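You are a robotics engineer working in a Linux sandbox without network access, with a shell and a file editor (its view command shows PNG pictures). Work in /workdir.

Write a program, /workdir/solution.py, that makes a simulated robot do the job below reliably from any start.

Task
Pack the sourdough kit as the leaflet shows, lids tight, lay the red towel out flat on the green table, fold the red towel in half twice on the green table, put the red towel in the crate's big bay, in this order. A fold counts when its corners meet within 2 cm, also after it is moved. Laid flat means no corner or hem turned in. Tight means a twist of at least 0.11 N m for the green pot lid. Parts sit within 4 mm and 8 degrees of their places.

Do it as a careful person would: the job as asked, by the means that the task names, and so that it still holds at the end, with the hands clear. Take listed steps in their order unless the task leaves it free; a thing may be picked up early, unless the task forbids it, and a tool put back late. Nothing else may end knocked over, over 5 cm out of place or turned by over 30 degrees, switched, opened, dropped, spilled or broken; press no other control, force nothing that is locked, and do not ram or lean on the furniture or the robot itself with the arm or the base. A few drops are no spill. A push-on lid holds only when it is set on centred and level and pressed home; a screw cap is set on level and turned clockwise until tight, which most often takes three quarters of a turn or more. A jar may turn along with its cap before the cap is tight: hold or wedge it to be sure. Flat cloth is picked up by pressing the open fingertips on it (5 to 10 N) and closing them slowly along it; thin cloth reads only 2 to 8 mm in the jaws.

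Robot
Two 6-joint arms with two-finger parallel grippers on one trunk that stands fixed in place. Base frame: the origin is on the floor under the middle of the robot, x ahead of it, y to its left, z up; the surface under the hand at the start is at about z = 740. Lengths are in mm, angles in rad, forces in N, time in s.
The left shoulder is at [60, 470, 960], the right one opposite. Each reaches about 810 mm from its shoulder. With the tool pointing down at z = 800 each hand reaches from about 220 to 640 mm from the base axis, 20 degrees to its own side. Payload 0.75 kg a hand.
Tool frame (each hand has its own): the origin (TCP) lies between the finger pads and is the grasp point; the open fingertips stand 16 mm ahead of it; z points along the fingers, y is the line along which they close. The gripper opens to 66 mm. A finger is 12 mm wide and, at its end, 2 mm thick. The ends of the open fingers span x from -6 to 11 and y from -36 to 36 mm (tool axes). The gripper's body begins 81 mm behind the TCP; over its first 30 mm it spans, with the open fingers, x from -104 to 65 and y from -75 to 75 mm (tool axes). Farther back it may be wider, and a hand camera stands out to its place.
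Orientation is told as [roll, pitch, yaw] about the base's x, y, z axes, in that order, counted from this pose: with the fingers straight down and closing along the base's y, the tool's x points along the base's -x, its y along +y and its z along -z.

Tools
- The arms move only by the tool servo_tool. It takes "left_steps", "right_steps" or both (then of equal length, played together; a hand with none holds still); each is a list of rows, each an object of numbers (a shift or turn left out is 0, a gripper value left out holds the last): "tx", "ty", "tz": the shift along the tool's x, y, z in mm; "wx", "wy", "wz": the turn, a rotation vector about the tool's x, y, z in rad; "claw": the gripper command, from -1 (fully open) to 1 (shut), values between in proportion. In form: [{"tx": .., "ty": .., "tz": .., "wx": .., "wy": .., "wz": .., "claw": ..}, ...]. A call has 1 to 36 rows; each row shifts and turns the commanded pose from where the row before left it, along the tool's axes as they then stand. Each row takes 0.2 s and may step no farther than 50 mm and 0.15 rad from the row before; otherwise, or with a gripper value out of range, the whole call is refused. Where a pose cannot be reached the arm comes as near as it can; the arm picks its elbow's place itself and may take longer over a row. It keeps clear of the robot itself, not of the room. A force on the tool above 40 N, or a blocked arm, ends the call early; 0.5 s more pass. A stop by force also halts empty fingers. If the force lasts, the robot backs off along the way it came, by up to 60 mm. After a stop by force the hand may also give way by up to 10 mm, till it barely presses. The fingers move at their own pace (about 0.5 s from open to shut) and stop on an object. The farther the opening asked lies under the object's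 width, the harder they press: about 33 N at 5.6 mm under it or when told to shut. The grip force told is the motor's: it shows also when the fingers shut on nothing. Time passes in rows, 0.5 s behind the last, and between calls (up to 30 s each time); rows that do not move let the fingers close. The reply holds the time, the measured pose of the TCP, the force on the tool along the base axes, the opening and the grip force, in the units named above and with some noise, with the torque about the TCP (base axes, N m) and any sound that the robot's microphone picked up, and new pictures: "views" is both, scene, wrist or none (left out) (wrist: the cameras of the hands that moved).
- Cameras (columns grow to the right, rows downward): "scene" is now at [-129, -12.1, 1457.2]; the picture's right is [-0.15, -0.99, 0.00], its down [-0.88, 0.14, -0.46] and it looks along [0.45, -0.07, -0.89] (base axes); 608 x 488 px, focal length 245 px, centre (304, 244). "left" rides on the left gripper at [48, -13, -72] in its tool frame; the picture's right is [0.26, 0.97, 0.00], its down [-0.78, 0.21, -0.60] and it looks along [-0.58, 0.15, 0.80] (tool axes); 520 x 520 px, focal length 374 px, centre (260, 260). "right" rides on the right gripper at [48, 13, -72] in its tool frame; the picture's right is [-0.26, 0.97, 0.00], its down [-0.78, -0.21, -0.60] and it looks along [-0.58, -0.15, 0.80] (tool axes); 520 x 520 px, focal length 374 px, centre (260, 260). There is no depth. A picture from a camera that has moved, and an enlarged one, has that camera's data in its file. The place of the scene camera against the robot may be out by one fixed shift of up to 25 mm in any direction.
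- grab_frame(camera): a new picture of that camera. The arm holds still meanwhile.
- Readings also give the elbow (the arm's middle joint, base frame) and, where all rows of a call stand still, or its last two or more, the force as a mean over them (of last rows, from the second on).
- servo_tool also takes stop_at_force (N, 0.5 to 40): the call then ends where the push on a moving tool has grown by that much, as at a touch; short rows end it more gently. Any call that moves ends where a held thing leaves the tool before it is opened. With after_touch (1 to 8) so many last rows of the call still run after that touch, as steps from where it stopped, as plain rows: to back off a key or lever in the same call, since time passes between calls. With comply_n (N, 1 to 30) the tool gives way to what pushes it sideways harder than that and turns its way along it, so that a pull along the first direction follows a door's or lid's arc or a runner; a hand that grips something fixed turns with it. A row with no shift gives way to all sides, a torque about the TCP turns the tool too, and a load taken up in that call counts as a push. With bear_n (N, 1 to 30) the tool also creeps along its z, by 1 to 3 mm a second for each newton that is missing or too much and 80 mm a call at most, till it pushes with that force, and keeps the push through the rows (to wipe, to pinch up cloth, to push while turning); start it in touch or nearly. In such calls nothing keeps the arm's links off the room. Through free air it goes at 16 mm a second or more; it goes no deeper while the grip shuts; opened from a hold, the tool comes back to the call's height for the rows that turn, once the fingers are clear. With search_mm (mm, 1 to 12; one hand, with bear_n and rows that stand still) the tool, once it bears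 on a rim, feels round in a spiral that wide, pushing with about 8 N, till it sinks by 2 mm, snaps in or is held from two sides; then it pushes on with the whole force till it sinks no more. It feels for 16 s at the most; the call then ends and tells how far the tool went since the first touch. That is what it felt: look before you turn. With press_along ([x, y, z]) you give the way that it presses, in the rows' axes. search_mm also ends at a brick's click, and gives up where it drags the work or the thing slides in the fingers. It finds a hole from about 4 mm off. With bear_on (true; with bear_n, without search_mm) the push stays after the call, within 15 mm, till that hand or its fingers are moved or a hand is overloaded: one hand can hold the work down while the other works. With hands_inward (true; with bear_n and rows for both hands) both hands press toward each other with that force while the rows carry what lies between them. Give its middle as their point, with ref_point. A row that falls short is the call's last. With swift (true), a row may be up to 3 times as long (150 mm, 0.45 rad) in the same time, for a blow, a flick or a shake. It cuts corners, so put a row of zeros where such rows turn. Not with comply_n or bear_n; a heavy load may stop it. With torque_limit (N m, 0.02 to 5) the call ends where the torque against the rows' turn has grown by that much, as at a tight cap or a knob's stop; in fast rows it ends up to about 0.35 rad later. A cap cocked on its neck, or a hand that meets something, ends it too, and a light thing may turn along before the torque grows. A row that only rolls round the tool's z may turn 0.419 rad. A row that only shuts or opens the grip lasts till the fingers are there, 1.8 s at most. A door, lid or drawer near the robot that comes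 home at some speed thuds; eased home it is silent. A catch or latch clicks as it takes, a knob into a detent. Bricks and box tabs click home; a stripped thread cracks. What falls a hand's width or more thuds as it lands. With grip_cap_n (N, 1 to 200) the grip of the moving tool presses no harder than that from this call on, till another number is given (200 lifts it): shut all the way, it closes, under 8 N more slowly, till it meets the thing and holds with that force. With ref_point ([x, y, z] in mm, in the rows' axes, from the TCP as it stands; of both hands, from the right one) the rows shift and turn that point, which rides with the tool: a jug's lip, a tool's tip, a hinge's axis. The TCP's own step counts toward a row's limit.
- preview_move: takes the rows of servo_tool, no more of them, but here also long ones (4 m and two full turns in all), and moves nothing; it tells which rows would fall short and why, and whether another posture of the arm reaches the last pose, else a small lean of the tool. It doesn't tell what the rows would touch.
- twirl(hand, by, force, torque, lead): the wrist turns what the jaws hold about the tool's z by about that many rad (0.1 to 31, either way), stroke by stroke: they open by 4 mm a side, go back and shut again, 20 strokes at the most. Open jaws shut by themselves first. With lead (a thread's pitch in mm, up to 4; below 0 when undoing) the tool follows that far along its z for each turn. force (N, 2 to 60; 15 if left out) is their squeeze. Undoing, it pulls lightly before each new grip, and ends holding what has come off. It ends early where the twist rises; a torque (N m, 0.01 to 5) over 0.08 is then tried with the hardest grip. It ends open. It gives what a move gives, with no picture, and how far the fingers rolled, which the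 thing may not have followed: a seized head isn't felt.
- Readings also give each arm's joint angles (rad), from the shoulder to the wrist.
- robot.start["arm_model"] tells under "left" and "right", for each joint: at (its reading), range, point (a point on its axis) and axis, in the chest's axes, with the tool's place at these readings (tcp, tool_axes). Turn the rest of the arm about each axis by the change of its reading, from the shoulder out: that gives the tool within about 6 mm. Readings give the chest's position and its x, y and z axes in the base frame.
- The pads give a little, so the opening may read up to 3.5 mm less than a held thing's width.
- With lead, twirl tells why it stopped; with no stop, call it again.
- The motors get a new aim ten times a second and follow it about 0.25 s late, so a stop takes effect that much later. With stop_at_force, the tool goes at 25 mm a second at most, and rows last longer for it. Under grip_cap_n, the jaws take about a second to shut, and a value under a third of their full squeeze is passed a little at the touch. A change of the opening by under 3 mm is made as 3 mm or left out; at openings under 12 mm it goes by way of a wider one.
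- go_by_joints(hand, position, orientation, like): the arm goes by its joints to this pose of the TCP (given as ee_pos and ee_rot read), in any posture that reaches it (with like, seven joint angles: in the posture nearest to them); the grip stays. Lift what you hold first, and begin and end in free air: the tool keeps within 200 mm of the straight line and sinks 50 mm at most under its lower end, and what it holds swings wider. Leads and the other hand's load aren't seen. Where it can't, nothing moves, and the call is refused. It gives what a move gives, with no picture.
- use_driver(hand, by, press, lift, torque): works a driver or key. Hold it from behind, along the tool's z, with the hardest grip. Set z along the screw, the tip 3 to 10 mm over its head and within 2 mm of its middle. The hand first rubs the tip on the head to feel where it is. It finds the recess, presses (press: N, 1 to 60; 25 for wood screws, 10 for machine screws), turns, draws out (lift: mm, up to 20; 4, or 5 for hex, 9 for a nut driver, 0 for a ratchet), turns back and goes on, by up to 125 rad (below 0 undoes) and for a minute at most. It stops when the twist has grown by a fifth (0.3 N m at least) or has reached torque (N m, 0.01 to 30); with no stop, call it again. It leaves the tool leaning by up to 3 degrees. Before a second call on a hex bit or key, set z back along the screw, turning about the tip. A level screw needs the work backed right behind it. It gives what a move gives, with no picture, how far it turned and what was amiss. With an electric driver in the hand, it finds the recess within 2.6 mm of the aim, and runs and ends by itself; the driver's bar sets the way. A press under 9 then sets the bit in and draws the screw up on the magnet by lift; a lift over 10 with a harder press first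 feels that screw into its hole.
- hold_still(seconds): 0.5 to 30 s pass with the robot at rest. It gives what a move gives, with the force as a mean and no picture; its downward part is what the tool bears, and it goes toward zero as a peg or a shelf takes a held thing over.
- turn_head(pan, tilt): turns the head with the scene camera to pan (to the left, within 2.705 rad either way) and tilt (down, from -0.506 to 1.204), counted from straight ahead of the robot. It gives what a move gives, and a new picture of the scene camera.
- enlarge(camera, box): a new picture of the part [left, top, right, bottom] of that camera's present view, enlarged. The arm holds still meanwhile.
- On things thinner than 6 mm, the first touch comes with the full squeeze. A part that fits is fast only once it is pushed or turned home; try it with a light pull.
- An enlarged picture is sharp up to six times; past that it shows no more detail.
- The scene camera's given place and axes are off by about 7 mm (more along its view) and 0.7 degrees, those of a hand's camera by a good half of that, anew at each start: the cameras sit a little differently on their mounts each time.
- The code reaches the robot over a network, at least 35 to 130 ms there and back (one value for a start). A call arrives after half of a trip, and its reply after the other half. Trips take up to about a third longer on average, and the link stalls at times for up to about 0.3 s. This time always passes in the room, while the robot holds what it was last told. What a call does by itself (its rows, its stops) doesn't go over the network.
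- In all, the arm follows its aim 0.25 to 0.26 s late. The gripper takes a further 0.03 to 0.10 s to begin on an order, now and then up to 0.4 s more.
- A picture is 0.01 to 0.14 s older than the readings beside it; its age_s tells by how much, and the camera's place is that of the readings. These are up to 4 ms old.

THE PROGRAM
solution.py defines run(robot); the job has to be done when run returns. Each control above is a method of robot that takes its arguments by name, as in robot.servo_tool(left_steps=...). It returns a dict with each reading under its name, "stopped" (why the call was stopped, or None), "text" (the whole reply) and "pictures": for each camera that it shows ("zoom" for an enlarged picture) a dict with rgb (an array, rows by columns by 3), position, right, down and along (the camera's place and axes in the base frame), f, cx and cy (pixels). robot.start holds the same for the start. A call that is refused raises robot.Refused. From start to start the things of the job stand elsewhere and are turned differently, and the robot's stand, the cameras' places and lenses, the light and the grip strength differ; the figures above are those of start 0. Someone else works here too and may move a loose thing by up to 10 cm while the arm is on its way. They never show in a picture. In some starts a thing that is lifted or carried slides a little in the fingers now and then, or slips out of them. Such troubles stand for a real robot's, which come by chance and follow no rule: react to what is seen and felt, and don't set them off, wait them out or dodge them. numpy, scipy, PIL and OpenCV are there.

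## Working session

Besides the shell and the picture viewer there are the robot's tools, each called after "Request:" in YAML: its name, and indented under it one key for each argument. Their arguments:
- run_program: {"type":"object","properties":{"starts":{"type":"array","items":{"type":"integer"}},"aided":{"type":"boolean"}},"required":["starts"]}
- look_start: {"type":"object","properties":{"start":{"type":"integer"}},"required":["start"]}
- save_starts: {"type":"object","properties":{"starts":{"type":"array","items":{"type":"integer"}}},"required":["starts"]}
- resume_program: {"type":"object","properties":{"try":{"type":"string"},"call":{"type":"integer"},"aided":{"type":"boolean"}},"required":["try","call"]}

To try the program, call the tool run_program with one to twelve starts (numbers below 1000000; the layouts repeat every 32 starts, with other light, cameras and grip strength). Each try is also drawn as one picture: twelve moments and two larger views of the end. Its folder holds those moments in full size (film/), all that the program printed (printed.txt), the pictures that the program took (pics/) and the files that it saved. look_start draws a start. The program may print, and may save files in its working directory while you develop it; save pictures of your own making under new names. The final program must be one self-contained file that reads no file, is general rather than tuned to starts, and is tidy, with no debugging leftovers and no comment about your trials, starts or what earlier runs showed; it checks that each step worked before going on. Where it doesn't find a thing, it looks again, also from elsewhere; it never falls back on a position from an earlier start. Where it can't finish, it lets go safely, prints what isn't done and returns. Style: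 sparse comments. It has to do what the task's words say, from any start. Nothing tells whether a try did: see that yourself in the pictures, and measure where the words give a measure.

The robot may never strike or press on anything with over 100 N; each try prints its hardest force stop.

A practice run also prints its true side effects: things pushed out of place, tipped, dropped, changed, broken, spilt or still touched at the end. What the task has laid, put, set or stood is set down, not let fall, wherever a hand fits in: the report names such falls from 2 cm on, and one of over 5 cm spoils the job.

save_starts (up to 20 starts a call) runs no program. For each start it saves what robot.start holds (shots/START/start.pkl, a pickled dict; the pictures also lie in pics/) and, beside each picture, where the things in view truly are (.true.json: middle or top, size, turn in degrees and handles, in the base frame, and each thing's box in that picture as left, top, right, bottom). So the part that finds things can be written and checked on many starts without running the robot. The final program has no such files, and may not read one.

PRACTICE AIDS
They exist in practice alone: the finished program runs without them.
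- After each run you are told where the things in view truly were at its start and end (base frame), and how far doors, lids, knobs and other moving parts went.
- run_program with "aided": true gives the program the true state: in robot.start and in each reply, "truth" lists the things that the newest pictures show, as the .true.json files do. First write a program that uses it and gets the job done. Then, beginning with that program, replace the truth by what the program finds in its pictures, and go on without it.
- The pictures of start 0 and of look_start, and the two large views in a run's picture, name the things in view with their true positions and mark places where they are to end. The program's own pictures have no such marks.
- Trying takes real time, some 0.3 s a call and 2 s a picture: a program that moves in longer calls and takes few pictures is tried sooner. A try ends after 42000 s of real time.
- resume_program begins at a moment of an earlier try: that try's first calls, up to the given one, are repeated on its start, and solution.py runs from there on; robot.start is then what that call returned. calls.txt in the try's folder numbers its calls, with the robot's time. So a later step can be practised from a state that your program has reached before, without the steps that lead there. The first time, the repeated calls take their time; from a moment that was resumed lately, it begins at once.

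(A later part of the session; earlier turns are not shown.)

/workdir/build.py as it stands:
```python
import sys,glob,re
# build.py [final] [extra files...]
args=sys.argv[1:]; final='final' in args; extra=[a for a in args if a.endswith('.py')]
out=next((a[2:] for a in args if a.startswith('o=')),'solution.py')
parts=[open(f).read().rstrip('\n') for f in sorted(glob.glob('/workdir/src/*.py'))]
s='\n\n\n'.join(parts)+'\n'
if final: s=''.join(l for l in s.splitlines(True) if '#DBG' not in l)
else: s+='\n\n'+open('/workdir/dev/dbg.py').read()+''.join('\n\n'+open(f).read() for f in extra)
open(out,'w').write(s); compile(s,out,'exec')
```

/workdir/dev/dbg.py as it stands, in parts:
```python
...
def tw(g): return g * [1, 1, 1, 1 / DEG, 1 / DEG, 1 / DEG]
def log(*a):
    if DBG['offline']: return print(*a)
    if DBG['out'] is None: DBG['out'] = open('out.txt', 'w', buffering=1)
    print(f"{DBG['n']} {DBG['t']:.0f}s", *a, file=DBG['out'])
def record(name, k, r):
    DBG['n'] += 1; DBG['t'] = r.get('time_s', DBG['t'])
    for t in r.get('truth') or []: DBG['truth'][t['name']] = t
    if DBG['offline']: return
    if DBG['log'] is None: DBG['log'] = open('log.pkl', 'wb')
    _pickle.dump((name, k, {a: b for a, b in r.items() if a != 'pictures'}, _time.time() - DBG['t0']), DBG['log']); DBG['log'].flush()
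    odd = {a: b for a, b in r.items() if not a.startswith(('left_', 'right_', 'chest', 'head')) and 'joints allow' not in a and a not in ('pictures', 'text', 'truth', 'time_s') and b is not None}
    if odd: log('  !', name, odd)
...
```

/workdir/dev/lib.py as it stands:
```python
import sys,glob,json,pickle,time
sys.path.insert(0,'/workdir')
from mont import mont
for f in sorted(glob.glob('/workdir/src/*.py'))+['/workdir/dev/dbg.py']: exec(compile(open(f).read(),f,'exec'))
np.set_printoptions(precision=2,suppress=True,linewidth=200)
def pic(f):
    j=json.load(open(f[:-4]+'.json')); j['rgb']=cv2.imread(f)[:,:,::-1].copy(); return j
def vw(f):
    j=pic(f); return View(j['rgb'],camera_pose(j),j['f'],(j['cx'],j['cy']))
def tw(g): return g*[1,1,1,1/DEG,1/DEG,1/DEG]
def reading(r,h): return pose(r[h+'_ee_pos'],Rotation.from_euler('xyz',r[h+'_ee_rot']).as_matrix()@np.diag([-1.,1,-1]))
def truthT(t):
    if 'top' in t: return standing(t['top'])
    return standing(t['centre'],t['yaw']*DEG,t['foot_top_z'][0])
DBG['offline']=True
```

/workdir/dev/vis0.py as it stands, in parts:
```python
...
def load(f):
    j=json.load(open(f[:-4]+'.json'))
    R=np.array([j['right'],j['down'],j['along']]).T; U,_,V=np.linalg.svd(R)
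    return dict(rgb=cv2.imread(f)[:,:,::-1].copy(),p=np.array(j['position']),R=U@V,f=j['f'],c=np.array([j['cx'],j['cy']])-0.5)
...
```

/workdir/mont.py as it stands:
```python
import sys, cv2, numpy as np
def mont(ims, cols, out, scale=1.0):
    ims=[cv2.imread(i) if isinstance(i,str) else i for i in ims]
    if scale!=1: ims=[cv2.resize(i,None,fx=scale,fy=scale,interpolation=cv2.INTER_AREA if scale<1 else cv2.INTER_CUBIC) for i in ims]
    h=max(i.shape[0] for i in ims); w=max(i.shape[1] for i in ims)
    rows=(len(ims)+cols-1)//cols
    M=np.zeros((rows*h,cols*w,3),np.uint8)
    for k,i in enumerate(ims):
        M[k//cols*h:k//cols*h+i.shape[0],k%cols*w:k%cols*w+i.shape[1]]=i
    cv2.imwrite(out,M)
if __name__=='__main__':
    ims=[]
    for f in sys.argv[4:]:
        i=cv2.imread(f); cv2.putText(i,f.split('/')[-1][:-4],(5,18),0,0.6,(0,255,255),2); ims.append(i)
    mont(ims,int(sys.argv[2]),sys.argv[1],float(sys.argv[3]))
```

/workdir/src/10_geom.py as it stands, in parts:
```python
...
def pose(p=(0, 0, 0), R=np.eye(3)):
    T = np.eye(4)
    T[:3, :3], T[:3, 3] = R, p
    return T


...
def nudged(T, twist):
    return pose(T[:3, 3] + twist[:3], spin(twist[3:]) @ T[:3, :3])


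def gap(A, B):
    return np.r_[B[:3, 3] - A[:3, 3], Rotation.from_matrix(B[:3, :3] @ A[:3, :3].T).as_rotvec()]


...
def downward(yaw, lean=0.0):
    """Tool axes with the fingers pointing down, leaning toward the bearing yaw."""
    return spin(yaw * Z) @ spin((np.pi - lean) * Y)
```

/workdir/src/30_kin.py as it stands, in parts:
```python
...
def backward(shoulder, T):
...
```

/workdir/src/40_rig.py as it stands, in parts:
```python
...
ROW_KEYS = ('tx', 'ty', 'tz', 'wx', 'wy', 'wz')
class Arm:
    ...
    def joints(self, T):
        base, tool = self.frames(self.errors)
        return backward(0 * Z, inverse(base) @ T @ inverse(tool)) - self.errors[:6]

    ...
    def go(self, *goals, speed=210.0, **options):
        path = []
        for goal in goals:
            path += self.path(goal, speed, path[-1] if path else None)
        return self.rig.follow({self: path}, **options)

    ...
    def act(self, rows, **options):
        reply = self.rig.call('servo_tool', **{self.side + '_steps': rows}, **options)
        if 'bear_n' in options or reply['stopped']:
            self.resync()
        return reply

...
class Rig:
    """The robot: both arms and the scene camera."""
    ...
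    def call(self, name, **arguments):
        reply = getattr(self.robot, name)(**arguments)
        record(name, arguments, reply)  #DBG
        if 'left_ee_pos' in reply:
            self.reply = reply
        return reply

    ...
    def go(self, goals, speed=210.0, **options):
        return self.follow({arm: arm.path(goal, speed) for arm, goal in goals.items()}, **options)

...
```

```bash
cd /workdir && cat > dev/t10.py <<'EOF'
exec(open('/workdir/dev/lib.py').read())
def stream(f):
    f=open(f,'rb')
    while True:
        try: yield pickle.load(f)
        except EOFError: return
import sys
for s in (2,12):
    L=list(stream(f'runs/008_start{s}/log.pkl'))
    sh=np.array([60,-470,960.])
    C=None
    for i,(n,k,r,t) in enumerate(L,1):
        if n!='servo_tool' or 'right_steps' not in k: continue
        if C is None: C=reading(r,'right'); continue
        for row in k['right_steps']:
            C=C@nudged(pose(),np.array([row.get(x,0) for x in ROW_KEYS]))
        qc=backward(sh,C); q=backward(sh,reading(r,'right'))
        if i>22: print(i,len(k['right_steps']),'dq_cmd',np.round(1000*(qc-pc),1),'dq',np.round(1000*(q-pq),1),'c-r',np.round(1000*(qc-q),1))
        pc,pq=qc,q
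    for i,(n,k,r,t) in enumerate(L,1):
        if n=='grab_frame' and 'right_ee_pos' in r: print(i, r['right_ee_pos'], L[i-2][2].get('right_ee_pos'))
EOF
python3 dev/t10.py
```

```text
23 10 dq_cmd [ 372.5  126.3  -19.4   -7.2 -119.9 1159.4] dq [ 359.5  125.9   -7.7  -16.2 -123.8 1145.6] c-r [ 12.4  -5.3 -10.6  28.5   1.3   2.5]
24 7 dq_cmd [   3.9  105.6   61.3   15.4 -148.9    0.8] dq [   0.8  110.5   36.8   15.9 -145.3    6.7] c-r [ 15.5 -10.2  13.8  28.   -2.4  -3.3]
25 2 dq_cmd [ -2.5 -26.1   7.3 -12.3  -2.1 -13.5] dq [ -0.1  -2.2   2.  -14.6   6.5  -0.7] c-r [ 13.  -34.1  19.1  30.2 -10.9 -16.2]
26 2 dq_cmd [-1.6 -1.3  5.7 11.4 -8.7 -3. ] dq [ -0.5  -2.8   8.1   9.3 -14.4  -8.5] c-r [ 11.9 -32.6  16.7  32.4  -5.2 -10.7]
27 2 dq_cmd [  0.4  14.3 -16.3  -7.    9.   16. ] dq [ 0.5  1.  -1.6 -5.9  0.6  4.6] c-r [ 11.8 -19.3   2.   31.3   3.2   0.7]
28 2 dq_cmd [-1.7  3.9 -0.7  7.8  4.9  1.1] dq [ 0.2  0.4 -1.   4.9  4.   4.3] c-r [  9.9 -15.8   2.2  34.1   4.1  -2.5]
29 2 dq_cmd [ -2.5  -0.6   0.5  -4.4   1.  -13.1] dq [ 0.4 -0.5  0.5 -1.2 10.2  2.5] c-r [  7.  -16.    2.3  30.9  -5.1 -18.1]
31 2 dq_cmd [ -5.   23.4  13.3  -2.1 -31.4  -8.2] dq [ -5.2  16.3  -0.7   0.1 -25.3 -11.7] c-r [  7.1  -8.9  16.3  28.7 -11.2 -14.6]
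32 2 dq_cmd [ 7.2  0.1  5.  -1.1 -2.1 14. ] dq [ -0.1  -1.   12.4  -0.6 -11.4   0.9] c-r [14.5 -7.8  8.9 28.2 -1.9 -1.5]
33 2 dq_cmd [  4.    1.1 -24.   -1.   12.9   3.6] dq [ 0.4  2.3 -9.8  0.2 13.5 -1.5] c-r [18.1 -9.  -5.2 27.  -2.5  3.6]
34 2 dq_cmd [  1.1 -11.9   0.1  -1.   -7.7   4.8] dq [ 4.4 -0.  -3.1 -7.8 -6.6 11.1] c-r [ 14.8 -20.8  -2.   33.8  -3.6  -2.7]
35 2 dq_cmd [-11.2 -11.5  16.9  11.3   6.1 -16.7] dq [-4.6 -3.8  9.  14.3 -2.7 -3.4] c-r [  8.3 -28.5   5.9  30.8   5.2 -16. ]
36 2 dq_cmd [  7.3  23.8 -19.6 -11.6   4.9  -2.9] dq [ 0.1  4.8 -9.6 -8.8 13.  -6.9] c-r [ 15.5  -9.5  -4.1  27.9  -3.  -12. ]
37 6 dq_cmd [ -25.2  266.1 -747.1    0.2  471.6   25. ] dq [ -13.8  269.8 -750.     3.3  469.1    1.9] c-r [  4.1 -13.2  -1.3  24.8  -0.5  11.1]
38 6 dq_cmd [   1.2   62.5   97.8   -3.6 -145.     2.2] dq [  -0.7   60.3   84.5   -4.1 -141.6    8.3] c-r [  6.  -10.9  12.   25.3  -3.8   5. ]
39 2 dq_cmd [ -1.1   3.1 -16.8   6.4   3.7 -14.9] dq [ 0.1  3.1 -3.1  5.2  2.2 -0.3] c-r [  4.8 -10.9  -1.7  26.5  -2.2  -9.5]
40 2 dq_cmd [-1.   0.1  0.2 -7.  -1.6 -4.7] dq [-1.1  0.3 -0.5 -4.3 -2.6 -7.9] c-r [  4.9 -11.1  -1.   23.8  -1.3  -6.4]
41 2 dq_cmd [ 0.3 -2.3  3.3  4.9  4.2 13.1] dq [-0.5  1.7 -5.6  0.9 10.9 -1.5] c-r [  5.7 -15.1   7.9  27.8  -8.    8.2]
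42 2 dq_cmd [  2.  -22.5  16.3   2.  -12.2   4.4] dq [  0.5  -0.3   4.5   3.2 -10.9   2.5] c-r [  7.2 -37.2  19.8  26.5  -9.2  10.1]
43 2 dq_cmd [-0.1 -4.9  1.4 -6.9  5.   2.1] dq [ 0.1 -5.4 11.3 -0.2 -1.9  0.3] c-r [  6.9 -36.8   9.9  19.8  -2.3  11.9]
45 2 dq_cmd [ -3.8  42.6 -18.7  -2.1 -16.1  -2.7] dq [ -2.4   6.4   1.2  -7.2 -19.8   0.9] c-r [  5.6  -0.6 -10.   25.    1.4   8.2]
46 2 dq_cmd [-0.  10.2 -7.   9.5 10.9 -7.6] dq [ -0.5  21.1 -18.8  10.1  18.2   0.6] c-r [  6.  -11.5   1.8  24.4  -5.9  -0. ]
47 2 dq_cmd [  1.1 -36.7  24.3  -9.6 -13.7  -3.7] dq [  0.  -11.5  16.8  -8.3 -17.7  -1.6] c-r [  7.1 -36.7   9.3  23.1  -1.8  -2.1]
48 2 dq_cmd [  1.6   8.6 -19.    7.6  10.4  -0.3] dq [-0.   0.9 -3.2  5.2  7.6  0.1] c-r [  8.7 -28.9  -6.5  25.5   1.   -2.4]
49 2 dq_cmd [ 1.7 -1.6 -2.2 -5.5 -1.4 -0.5] dq [ -0.2   0.7 -13.2  -2.8   9.3  -0.2] c-r [ 10.6 -31.2   4.5  22.8  -9.7  -2.8]
50 2 dq_cmd [  2.9  -7.2  24.5   2.6 -12.3  -0.7] dq [ -0.3  -1.4  13.3  -0.1 -21.   -0.8] c-r [ 13.7 -37.   15.7  25.6  -1.   -2.8]
23 11 dq_cmd [ 426.3   68.4   94.5   14.  -164.4 1313.1] dq [ 407.9   70.8   97.9    2.8 -163.2 1301.1] c-r [11.3 -1.7 -1.1 27.4 -2.4 -3.7]
24 7 dq_cmd [   9.3  125.6   64.     4.7 -172.     2.1] dq [   6.1  127.4   49.9   -1.3 -175.2    9.2] c-r [ 14.6  -3.5  13.   33.4   0.9 -10.8]
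25 2 dq_cmd [ -2.4 -21.7  -7.1   1.8   8.4 -14. ] dq [ 0.1 -1.2 -4.   4.4 14.  -9.8] c-r [ 12.1 -23.9   9.9  30.9  -4.8 -15. ]
26 2 dq_cmd [ -2.   -1.9   8.8  -5.9 -13.2  15.3] dq [  0.5   0.5  -0.7  -3.2 -10.8   7.6] c-r [  9.6 -26.4  19.4  28.1  -7.3  -7.3]
27 2 dq_cmd [ -4.3  -1.5   3.7   2.8   3.  -11.1] dq [ 0.2  0.4  3.8  0.1 -2.2  0.1] c-r [  5.1 -28.2  19.3  30.8  -2.1 -18.5]
28 2 dq_cmd [-2.9 -1.9 -1.2  2.4  5.3 -3.2] dq [-0.2 -5.5  5.4  0.4  8.1 -4.5] c-r [  2.4 -24.6  12.7  32.8  -5.  -17.2]
29 2 dq_cmd [ -0.6  23.7 -18.3   1.1  -8.7  11.7] dq [ -1.5   2.6  -6.    7.1 -11.8  -0.2] c-r [ 3.3 -3.5  0.4 26.8 -1.9 -5.3]
31 2 dq_cmd [ -3.   19.6  16.  -10.7 -13.3  -7.1] dq [ -5.   20.3  -1.9 -11.4  -5.9   0.6] c-r [  5.3  -4.2  18.4  27.5  -9.2 -13. ]
32 2 dq_cmd [ 6.2 -8.6  4.7  9.4 -6.8 -6. ] dq [ 0.2  0.7  5.   2.5 -8.8 -1.5] c-r [ 11.3 -13.5  18.1  34.4  -7.2 -17.6]
33 2 dq_cmd [  4.2 -14.6  -5.3   2.    4.8  -0.1] dq [-0.  -1.9  1.2  6.9  1.5 -1.6] c-r [ 15.5 -26.1  11.6  29.6  -3.8 -16. ]
34 2 dq_cmd [  1.2   3.  -11.6  -9.1   0.7   6.3] dq [-0.  -0.1 -8.  -9.9  2.5  1.6] c-r [ 16.7 -23.    8.   30.3  -5.6 -11.3]
35 2 dq_cmd [ 1.7  4.6 20.  10.2 -5.3 -2.7] dq [ 0.7 -0.9  7.   5.6 -3.3  1. ] c-r [ 17.6 -17.5  21.   34.9  -7.6 -14.9]
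36 2 dq_cmd [ 0.7 12.6 -6.8 -1.   2.9 -4.7] dq [ 1.3  0.8 -0.1  3.9 -2.8 -3.3] c-r [ 17.   -5.7  14.3  29.9  -1.9 -16.3]
37 5 dq_cmd [ -31.   171.2 -581.2  -14.7  405.5   19.9] dq [ -14.9  177.2 -573.6   -6.8  403.6    4.5] c-r [  0.8 -11.7   6.7  22.    0.   -0.9]
38 6 dq_cmd [  -0.9   86.4   69.2    8.7 -148.4  -12.2] dq [  -4.7   85.4   49.4    4.4 -133.    -1.3] c-r [  4.7 -10.7  26.5  26.4 -15.4 -11.7]
39 2 dq_cmd [  5.2   0.8   4.3  -4.7 -10.7  -2.2] dq [  0.5  -0.1   6.1   0.6 -13.   -8.8] c-r [  9.4  -9.8  24.7  21.1 -13.   -5.1]
41 2 dq_cmd [ -5.6  16.7  -2.9  -3.3 -14.6  15.3] dq [ -0.   14.4   0.9  -5.8 -20.1   9.8] c-r [ 3.8 -7.5 20.9 23.5 -7.6  0.5]
42 2 dq_cmd [ -2.    2.1  -9.2   8.    9.2 -14.3] dq [-3.5  7.  -2.5  7.6 12.2 -6.2] c-r [  5.3 -12.4  14.2  23.9 -10.5  -7.7]
43 2 dq_cmd [  6.3 -29.    6.8  -8.4  -9.6   9. ] dq [ 0.5 -0.3 -1.9 -8.4 -5.5  1.5] c-r [ 11.1 -41.1  22.9  23.9 -14.6  -0.2]
44 2 dq_cmd [ 3.9 -4.5  7.3  9.  -0.8  0.9] dq [  2.9 -10.3   8.3   0.9  -6.1  13.5] c-r [ 12.  -35.4  21.9  32.   -9.3 -12.9]
45 2 dq_cmd [ -7.8  29.8 -18.6   3.3   8.3 -21.1] dq [ -0.5   1.5  -5.9  12.3   6.  -27.4] c-r [ 4.8 -7.1  9.1 22.9 -7.  -6.5]
46 2 dq_cmd [ -3.    4.4   3.6 -13.2  -2.1  24.2] dq [ -0.7   7.4  -1.1 -15.2   3.1  22.5] c-r [  2.5 -10.1  13.8  24.9 -12.2  -4.8]
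```

```bash
cd /workdir && sed -i "s/and 'joints allow' not in a and/and 'joints allow' not in a and 'times; it has' not in a and a != 'taken' and/" dev/dbg.py && cat > dev/x2.py <<'EOF'
def run(robot):
    rig = Rig(robot)
    a = rig.right
    T = pose([480, -380, 850], downward(0.2, 0))
    a.go(T, rest=3)
    def rep(tag):
        log(tag, tw(gap(T, a.reading)), 1000 * (a.angles - a.joints(T)))
    rep('start')
    for k in range(5):
        a.act([{}, {}]); rep('zero2')
    for k in range(3):
        rig.call('hold_still', seconds=1); rep('hold')
    for k in range(3):
        a.act([{}] * 10); rep('zero10')
    for k in range(5):
        a.act([{'tx': 0.01}]); rep('tiny')
    for k in range(12):
        a.act([{'tx': 0.5}]); rep('+x')
    for k in range(12):
        a.act([{'tx': -0.5}]); rep('-x')
    for k in range(12):
        a.act([{'ty': 0.5}]); rep('+y')
    for k in range(8):
        a.act([{'wy': 0.0025, 'tx': 0.5}]); rep('+wy')
    for k in range(8):
        a.act([{'wy': -0.0025, 'tx': -0.5}]); rep('-wy')
    for k in range(8):
        a.act([{'wx': 0.0025, 'ty': -0.5}]); rep('+wx')
    for k in range(8):
        a.act([{'wx': -0.0025, 'ty': 0.5}]); rep('-wx')
EOF
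python3 build.py dev/x2.py
```

```text
(no output)
```

Request:
run_program:
  starts: [2]
  aided: true

```text
start 2: the program ran to its end; ended at 78 s after 85 calls; force stops 0; side effects: none; picture: runs/009_start2/film.png
truly, at the start (base frame, mm): sourdough kit crate middle [601.0, -340.0, 758.0], turned -119.0 degrees; starter pot middle [514.0, 232.0, 771.0], turned 154.0 degrees; flour pot middle [348.0, 358.0, 768.0], turned -118.0 degrees; seed pot middle [606.0, 85.0, 765.0], turned -117.0 degrees; salt pot middle [610.0, 405.0, 762.0], turned -74.0 degrees; round flour brush middle [424.0, 236.0, 768.0], turned 0.0 degrees; small bowl scraper middle [533.0, 440.0, 776.0], turned -112.0 degrees; green pot lid middle [604.0, 278.0, 747.0], turned 161.0 degrees; yellow pot lid middle [488.0, 95.0, 747.0], turned -158.0 degrees; purple pot lid middle [507.0, 334.0, 747.0], turned -180.0 degrees; blue pot lid middle [320.0, 178.0, 747.0], turned -120.0 degrees; red towel middle [410.0, -37.0, 758.0], its own corners [[470.0, 22.0, 741.0], [540.0, -83.0, 752.0], [350.0, -58.0, 741.0], [351.0, 77.0, 741.0]], 29% lying open; green table top [600.0, -20.0, 740.0], turned -90.0 degrees; crate's big bay top [656.0, -370.0, 745.0], turned -119.0 degrees; scraper rest middle [533.0, 440.0, 749.0], turned -112.0 degrees
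truly, at the end (base frame, mm): sourdough kit crate middle [601.0, -340.0, 758.0], turned -119.0 degrees; starter pot middle [514.0, 232.0, 771.0], turned 154.0 degrees; flour pot middle [348.0, 358.0, 768.0], turned -118.0 degrees; seed pot middle [606.0, 85.0, 765.0], turned -117.0 degrees; salt pot middle [610.0, 405.0, 762.0], turned -74.0 degrees; round flour brush middle [424.0, 236.0, 768.0], turned 0.0 degrees; small bowl scraper middle [533.0, 440.0, 776.0], turned -112.0 degrees; green pot lid middle [604.0, 278.0, 747.0], turned 161.0 degrees; yellow pot lid middle [488.0, 95.0, 747.0], turned -158.0 degrees; purple pot lid middle [507.0, 334.0, 747.0], turned -180.0 degrees; blue pot lid middle [320.0, 178.0, 747.0], turned -120.0 degrees; red towel middle [410.0, -37.0, 758.0], its own corners [[470.0, 22.0, 741.0], [540.0, -83.0, 752.0], [350.0, -58.0, 741.0], [351.0, 77.0, 741.0]], 29% lying open; green table top [600.0, -20.0, 740.0], turned -90.0 degrees; crate's big bay top [656.0, -370.0, 745.0], turned -119.0 degrees; scraper rest middle [533.0, 440.0, 749.0], turned -112.0 degrees
```

```bash
cd /workdir && cat runs/009_start2/out.txt
```

```text
1 3s start [ 0.3  0.6 -2.5 -0.1  0.4  0.2] [ 1.2  9.4 -6.1  0.1  3.7 -1.9]
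2 4s zero2 [ 0.3  0.6 -2.5 -0.1  0.4  0.2] [ 1.2  9.4 -6.1  0.1  3.7 -1.9]
3 5s zero2 [ 0.3  0.6 -2.5 -0.1  0.4  0.2] [ 1.2  9.4 -6.1  0.1  3.7 -1.9]
4 6s zero2 [ 0.3  0.6 -2.5 -0.1  0.4  0.2] [ 1.2  9.4 -6.1  0.1  3.7 -1.9]
5 7s zero2 [ 0.3  0.6 -2.5 -0.1  0.4  0.2] [ 1.2  9.4 -6.1  0.1  3.7 -1.9]
6 8s zero2 [ 0.3  0.6 -2.5 -0.1  0.4  0.2] [ 1.2  9.4 -6.1  0.1  3.7 -1.9]
7 10s hold [ 0.3  0.6 -2.4 -0.1  0.4  0.2] [ 1.2  9.2 -6.2  0.1  4.  -1.9]
8 11s hold [ 0.3  0.6 -2.4 -0.1  0.4  0.2] [ 1.2  9.2 -6.2  0.1  4.  -1.9]
9 13s hold [ 0.3  0.6 -2.4 -0.1  0.4  0.2] [ 1.2  9.2 -6.2  0.1  4.  -1.9]
10 15s zero10 [ 0.3  0.6 -2.4 -0.1  0.4  0.2] [ 1.2  9.2 -6.2  0.1  4.  -1.9]
11 18s zero10 [ 0.3  0.6 -2.4 -0.1  0.4  0.2] [ 1.2  9.2 -6.2  0.1  4.  -1.9]
12 21s zero10 [ 0.3  0.6 -2.4 -0.1  0.4  0.2] [ 1.2  9.2 -6.2  0.1  4.  -1.9]
13 21s tiny [ 0.3  0.6 -2.4 -0.1  0.4  0.2] [ 1.2  9.2 -6.2  0.1  4.  -1.9]
14 22s tiny [ 0.3  0.6 -2.4 -0.1  0.4  0.2] [ 1.2  9.2 -6.2  0.1  4.  -1.9]
15 23s tiny [ 0.3  0.6 -2.4 -0.1  0.4  0.2] [ 1.2  9.2 -6.2  0.1  4.  -1.9]
16 24s tiny [ 0.3  0.6 -2.4 -0.1  0.4  0.2] [ 1.2  9.2 -6.2  0.1  4.  -1.9]
17 24s tiny [ 0.3  0.6 -2.4 -0.1  0.4  0.2] [ 1.2  9.2 -6.2  0.1  4.  -1.9]
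18 25s +x [ 0.3  0.6 -2.4 -0.1  0.4  0.2] [ 1.2  9.2 -6.2  0.1  4.  -1.9]
19 26s +x [ 0.7  0.8 -2.7 -0.   0.2  0.1] [ 1.5  8.8 -4.2  0.  -1.5 -0.6]
20 27s +x [ 0.7  0.8 -2.8 -0.   0.2  0.1] [ 1.5  8.9 -4.1  0.  -1.8 -0.6]
21 28s +x [ 0.7  0.8 -2.8 -0.   0.2  0.1] [ 1.5  8.9 -4.1  0.  -1.8 -0.6]
22 28s +x [ 0.7  0.8 -2.8 -0.   0.2  0.1] [ 1.5  8.9 -4.1  0.  -1.8 -0.6]
23 29s +x [ 1.   0.8 -2.8 -0.   0.1  0.1] [ 1.3  9.2 -4.6  0.  -2.6 -0.7]
24 30s +x [ 1.   0.8 -2.8 -0.   0.1  0.1] [ 1.3  9.2 -4.6  0.  -2.6 -0.7]
25 31s +x [ 0.9  0.8 -3.1 -0.   0.1  0.1] [ 1.4  9.4 -3.8  0.  -3.6 -0.6]
26 32s +x [ 0.9  0.8 -3.1 -0.   0.1  0.1] [ 1.4  9.4 -3.8  0.  -3.6 -0.6]
27 32s +x [ 0.8  0.8 -3.2 -0.   0.1  0.1] [ 1.4  9.4 -3.3  0.  -4.1 -0.6]
28 33s +x [-1.5 -0.1 -5.3 -0.1  0.4  0.2] [ 0.5  9.1  5.5  0.1 -7.6 -3.6]
29 34s +x [-2.   0.  -6.2 -0.1  0.4  0.2] [  1.    9.5   8.5   0.1 -11.   -3.1]
30 35s -x [-2.   0.  -6.2 -0.1  0.4  0.2] [  1.    9.5   8.5   0.1 -11.   -3.1]
31 35s -x [-2.   0.  -6.2 -0.1  0.4  0.2] [  1.    9.5   8.5   0.1 -11.   -3.1]
32 36s -x [-2.   0.  -6.2 -0.1  0.4  0.2] [  1.    9.5   8.5   0.1 -11.   -3.1]
33 37s -x [-2.2  0.  -6.2 -0.1  0.4  0.2] [  1.1   8.9   9.4   0.1 -11.3  -3. ]
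34 38s -x [-2.2  0.  -6.2 -0.1  0.4  0.2] [  1.1   8.9   9.4   0.1 -11.3  -3. ]
35 38s -x [-2.5 -0.1 -6.2 -0.1  0.5  0.2] [ 1.   9.2  9.   0.1 -9.2 -3.1]
36 39s -x [-2.5 -0.1 -6.2 -0.1  0.5  0.2] [ 1.   9.2  9.   0.1 -9.2 -3.1]
37 40s -x [-2.7 -0.4 -6.2 -0.1  0.6  0.2] [ 0.4  9.   9.3  0.1 -8.3 -3.7]
38 41s -x [-1.7  0.  -5.2 -0.1  0.5  0.2] [ 0.8  9.6  4.3  0.1 -4.9 -3.2]
39 42s -x [-0.1  0.2 -4.1 -0.   0.2  0.2] [ 0.5  8.7  1.4  0.  -7.1 -3.5]
40 42s -x [ 0.1  0.2 -4.  -0.   0.2  0.2] [ 0.4  9.1  0.4  0.  -6.5 -3.6]
41 43s -x [ 0.1  0.2 -4.  -0.   0.2  0.2] [ 0.4  9.1  0.4  0.  -6.5 -3.6]
42 44s +y [ 0.1  0.2 -4.  -0.   0.2  0.2] [ 0.4  9.1  0.4  0.  -6.5 -3.6]
43 45s +y [ 0.1  0.2 -3.9 -0.   0.2  0.2] [ 0.4  8.9  0.3  0.  -6.2 -3.6]
44 46s +y [ 0.1  0.2 -3.9 -0.   0.2  0.2] [ 0.4  8.9  0.3  0.  -6.2 -3.6]
45 46s +y [ 0.3  0.3 -3.7 -0.   0.2  0.2] [ 0.5  9.2 -0.9  0.  -5.2 -3.5]
46 47s +y [ 0.3  0.3 -3.7 -0.   0.2  0.2] [ 0.5  9.2 -0.9  0.  -5.2 -3.5]
47 48s +y [ 1.1  0.4 -3.  -0.   0.1  0.2] [ 0.4  9.  -3.5  0.  -4.5 -3.6]
48 49s +y [ 0.8  0.9 -2.9 -0.   0.1  0.3] [ 1.6  8.9 -3.6  0.  -3.2 -4.4]
49 50s +y [ 0.9  0.9 -2.9 -0.   0.1  0.3] [ 1.6  9.2 -4.1  0.  -3.1 -4.4]
50 50s +y [ 0.6  0.8 -2.9 -0.   0.2  0.3] [ 1.5  9.4 -4.5  0.  -0.9 -4.5]
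51 51s +y [ 1.5  1.5 -2.3 -0.   0.1  0.3] [ 2.7 10.1 -8.   0.  -0.  -3.3]
52 52s +y [ 1.4  1.9 -2.3 -0.   0.1  0.3] [ 3.6 10.  -8.   0.  -0.1 -2.4]
53 53s +y [ 1.4  1.9 -2.3 -0.   0.1  0.3] [ 3.6 10.  -8.   0.  -0.1 -2.4]
54 54s +wy [ 1.4  2.8 -2.2 -0.   0.   0.3] [ 5.7  9.3 -7.1  0.  -2.2 -0.3]
55 54s +wy [ 1.8  2.9 -2.2  0.1 -0.1  0.3] [ 4.8  9.3 -7.1  2.3 -4.2 -2.5]
56 55s +wy [ 1.8  2.9 -2.2  0.1 -0.1  0.3] [ 4.8  9.3 -7.1  2.3 -4.2 -2.5]
57 56s +wy [-0.5  2.3 -2.  -0.1  0.6  0.3] [ 5.4  9.6 -8.4  0.1  9.8 -0.6]
58 57s +wy [-0.8  2.8 -2.1 -0.   0.6  0.2] [ 5.8  8.7 -6.4  2.5  7.7  0.5]
59 57s +wy [-0.7  2.8 -2.1 -0.   0.6  0.2] [ 5.7  9.  -6.9  2.5  7.9  0.4]
60 58s +wy [-0.5  2.8 -2.1  0.   0.5  0.2] [ 5.6  8.9 -6.9  2.5  6.9  0.3]
61 59s +wy [-1.   2.6 -2.1 -0.2  0.7  0.2] [ 6.8  9.2 -7.2 -1.  10.1  3.3]
62 60s -wy [-1.3  2.9 -2.2 -0.   0.8  0.2] [ 6.2  9.8 -7.9  2.6 12.1  1.9]
63 60s -wy [-1.3  2.9 -2.2 -0.   0.8  0.2] [ 6.2  9.8 -7.9  2.6 12.1  1.9]
64 61s -wy [-1.6  2.9 -2.5 -0.1  0.9  0.2] [ 6.4 10.1 -7.2  2.6 12.1  2. ]
65 62s -wy [-1.5  2.9 -2.5 -0.1  0.9  0.2] [ 6.3 10.3 -7.6  2.6 12.3  1.9]
66 63s -wy [-1.5  2.9 -2.5 -0.1  0.9  0.2] [ 6.3 10.3 -7.6  2.6 12.3  1.9]
67 64s -wy [ 1.1  3.6 -2.4  0.1  0.1  0.2] [ 6.7 10.4 -8.2  2.4 -0.2  2.4]
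68 64s -wy [ 1.1  3.6 -2.4  0.1  0.1  0.2] [ 6.7 10.4 -8.2  2.4 -0.2  2.4]
69 65s -wy [ 0.8  3.5 -2.4  0.1  0.2  0.2] [ 6.6 10.6 -8.6  2.4  1.9  2.3]
70 66s +wx [ 0.8  3.5 -2.4  0.1  0.2  0.2] [ 6.6 10.6 -8.6  2.4  1.9  2.3]
71 67s +wx [ 0.8  3.5 -2.4  0.1  0.2  0.2] [ 6.6 10.6 -8.6  2.4  1.9  2.3]
72 68s +wx [ 1.6  2.4 -2.4 -0.2 -0.   0.2] [ 6.5 10.  -7.5 -4.7 -2.4  5.1]
73 68s +wx [ 1.6  2.4 -2.4 -0.3 -0.1  0.2] [ 7.  10.  -7.5 -5.9 -2.4  6.2]
74 69s +wx [ 1.8  1.4 -2.3 -0.6 -0.1  0.2] [  7.4   9.8  -7.5 -13.   -2.1  10.4]
75 70s +wx [ 1.8  1.3 -2.3 -0.6 -0.1  0.2] [  7.2   9.7  -7.4 -13.   -2.1  10.2]
76 71s +wx [ 1.8  1.3 -2.3 -0.6 -0.1  0.2] [  7.2   9.7  -7.4 -13.   -2.1  10.2]
77 72s +wx [ 1.9  0.  -2.5 -1.  -0.2  0.3] [  7.4   9.7  -6.4 -21.3  -2.9  12.9]
78 72s -wx [ 1.9  0.1 -2.5 -1.  -0.2  0.2] [  7.6   9.7  -6.6 -21.3  -2.8  15.1]
79 73s -wx [ 2.5  1.5 -2.4 -0.9 -0.4  0.2] [  9.6   9.8  -7.1 -19.1  -6.4  15.9]
80 74s -wx [ 2.3  1.6 -2.4 -0.7 -0.4  0.2] [  9.    9.3  -6.2 -16.7  -6.8  14. ]
81 75s -wx [ 1.9  1.4 -2.5 -0.8 -0.2  0.2] [  8.7  10.5  -7.8 -16.6  -2.3  13.6]
82 75s -wx [ 1.4  3.5 -2.6 -0.3 -0.1 -0.1] [ 9.6 10.5 -7.5 -5.9 -2.8 13.7]
83 76s -wx [ 1.   3.5 -2.5 -0.3  0.1 -0.1] [ 9.7 10.3 -7.7 -5.9 -0.5 13.9]
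84 77s -wx [ 1.   3.5 -2.5 -0.3  0.1 -0.1] [ 9.7 10.3 -7.7 -5.9 -0.5 13.9]
85 78s -wx [ 1.   3.5 -2.5 -0.3  0.1 -0.1] [ 9.7 10.3 -7.7 -5.9 -0.5 13.9]
```

```bash
cd /workdir && cat lay.py && python3 - <<'EOF'
import pickle
s=pickle.load(open('shots/0/start.pkl','rb'))
print(s['arm_model']['right'])
EOF
python3 mont.py v/a.png 2 0.5 runs/008_start2/d0010_survey.jpg runs/008_start3/d0010_survey.jpg runs/008_start6/d0010_survey.jpg runs/008_start12/d0010_survey.jpg
```

```text
import json,numpy as np,pickle
def truth(i):
    T={}
    for c in ('scene','left','right'):
        for t in json.load(open(f'shots/{i}/pics/000_{c}.true.json'))['things']: T.setdefault(t['name'],t)
    return T
if __name__=='__main__':
  for i in range(32):
    T=truth(i)
    c=T['sourdough kit crate']; w=T['red towel']; l=T.get('sourdough kit leaflet',{})
    a=np.radians(c['yaw']); ey=np.array([-np.sin(a),np.cos(a)])
    hole=np.array(c['centre'][:2])-140*ey
    print(i,'crate',c['centre'],c['yaw'],'holes',hole.round(),'dL',np.linalg.norm(hole-[60,470]).round(),'dR',np.linalg.norm(hole-[60,-470]).round(),'towel',w['centre'],w['top_z'],w['lies_open'],(np.array(w['own_corners'])-w['centre'])[:,:2].tolist(),'leaf',l.get('centre'),l.get('yaw'))
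  for i in range(32):
    T=truth(i)
    print(i,[(n.split()[0][:4]+n.split()[-1][:1],*map(int,t['centre'][:2])) for n,t in T.items() if 'pot' in n or 'brush' in n or 'bowl' in n], T['small bowl scraper']['yaw'])
  print(set(n for i in range(32) for n in truth(i)))
{'at': [0.64333, 0.23859, 0.0, 1.41197, -0.00052, 1.51233, 0.64054], 'range': [[-3.05433, 3.05433], [-1.81514, 1.22173], [0.0, 0.0], [0.03491, 3.10669], [-3.05433, 3.05433], [-1.8326, 2.19911], [-3.05433, 3.05433]], 'point': [[60.0, -470.0, -48.0], [60.0, -470.0, 0.0], [60.0, -470.0, 0.0], [163.0, -392.8, 277.4], [322.5, -273.2, 261.5], [402.3, -213.4, 253.5], [400.5, -214.7, 148.8]], 'axis': [[0.0, 0.0, 1.0], [-0.5999, 0.8001, 0.0], [0.0, 0.0, 0.0], [-0.5999, 0.8001, 0.0], [0.7976, 0.598, -0.0797], [-0.5999, 0.8001, -0.0005], [-0.0168, -0.0132, -0.9998]], 'slides': [False, False, False, False, False, False, False], 'tcp': [399.0, -216.0, 53.8], 'tool_axes': [[-0.9999, -0.0019, 0.016], [-0.0021, 0.9999, -0.0132], [-0.016, -0.0132, -0.9998]]}
```

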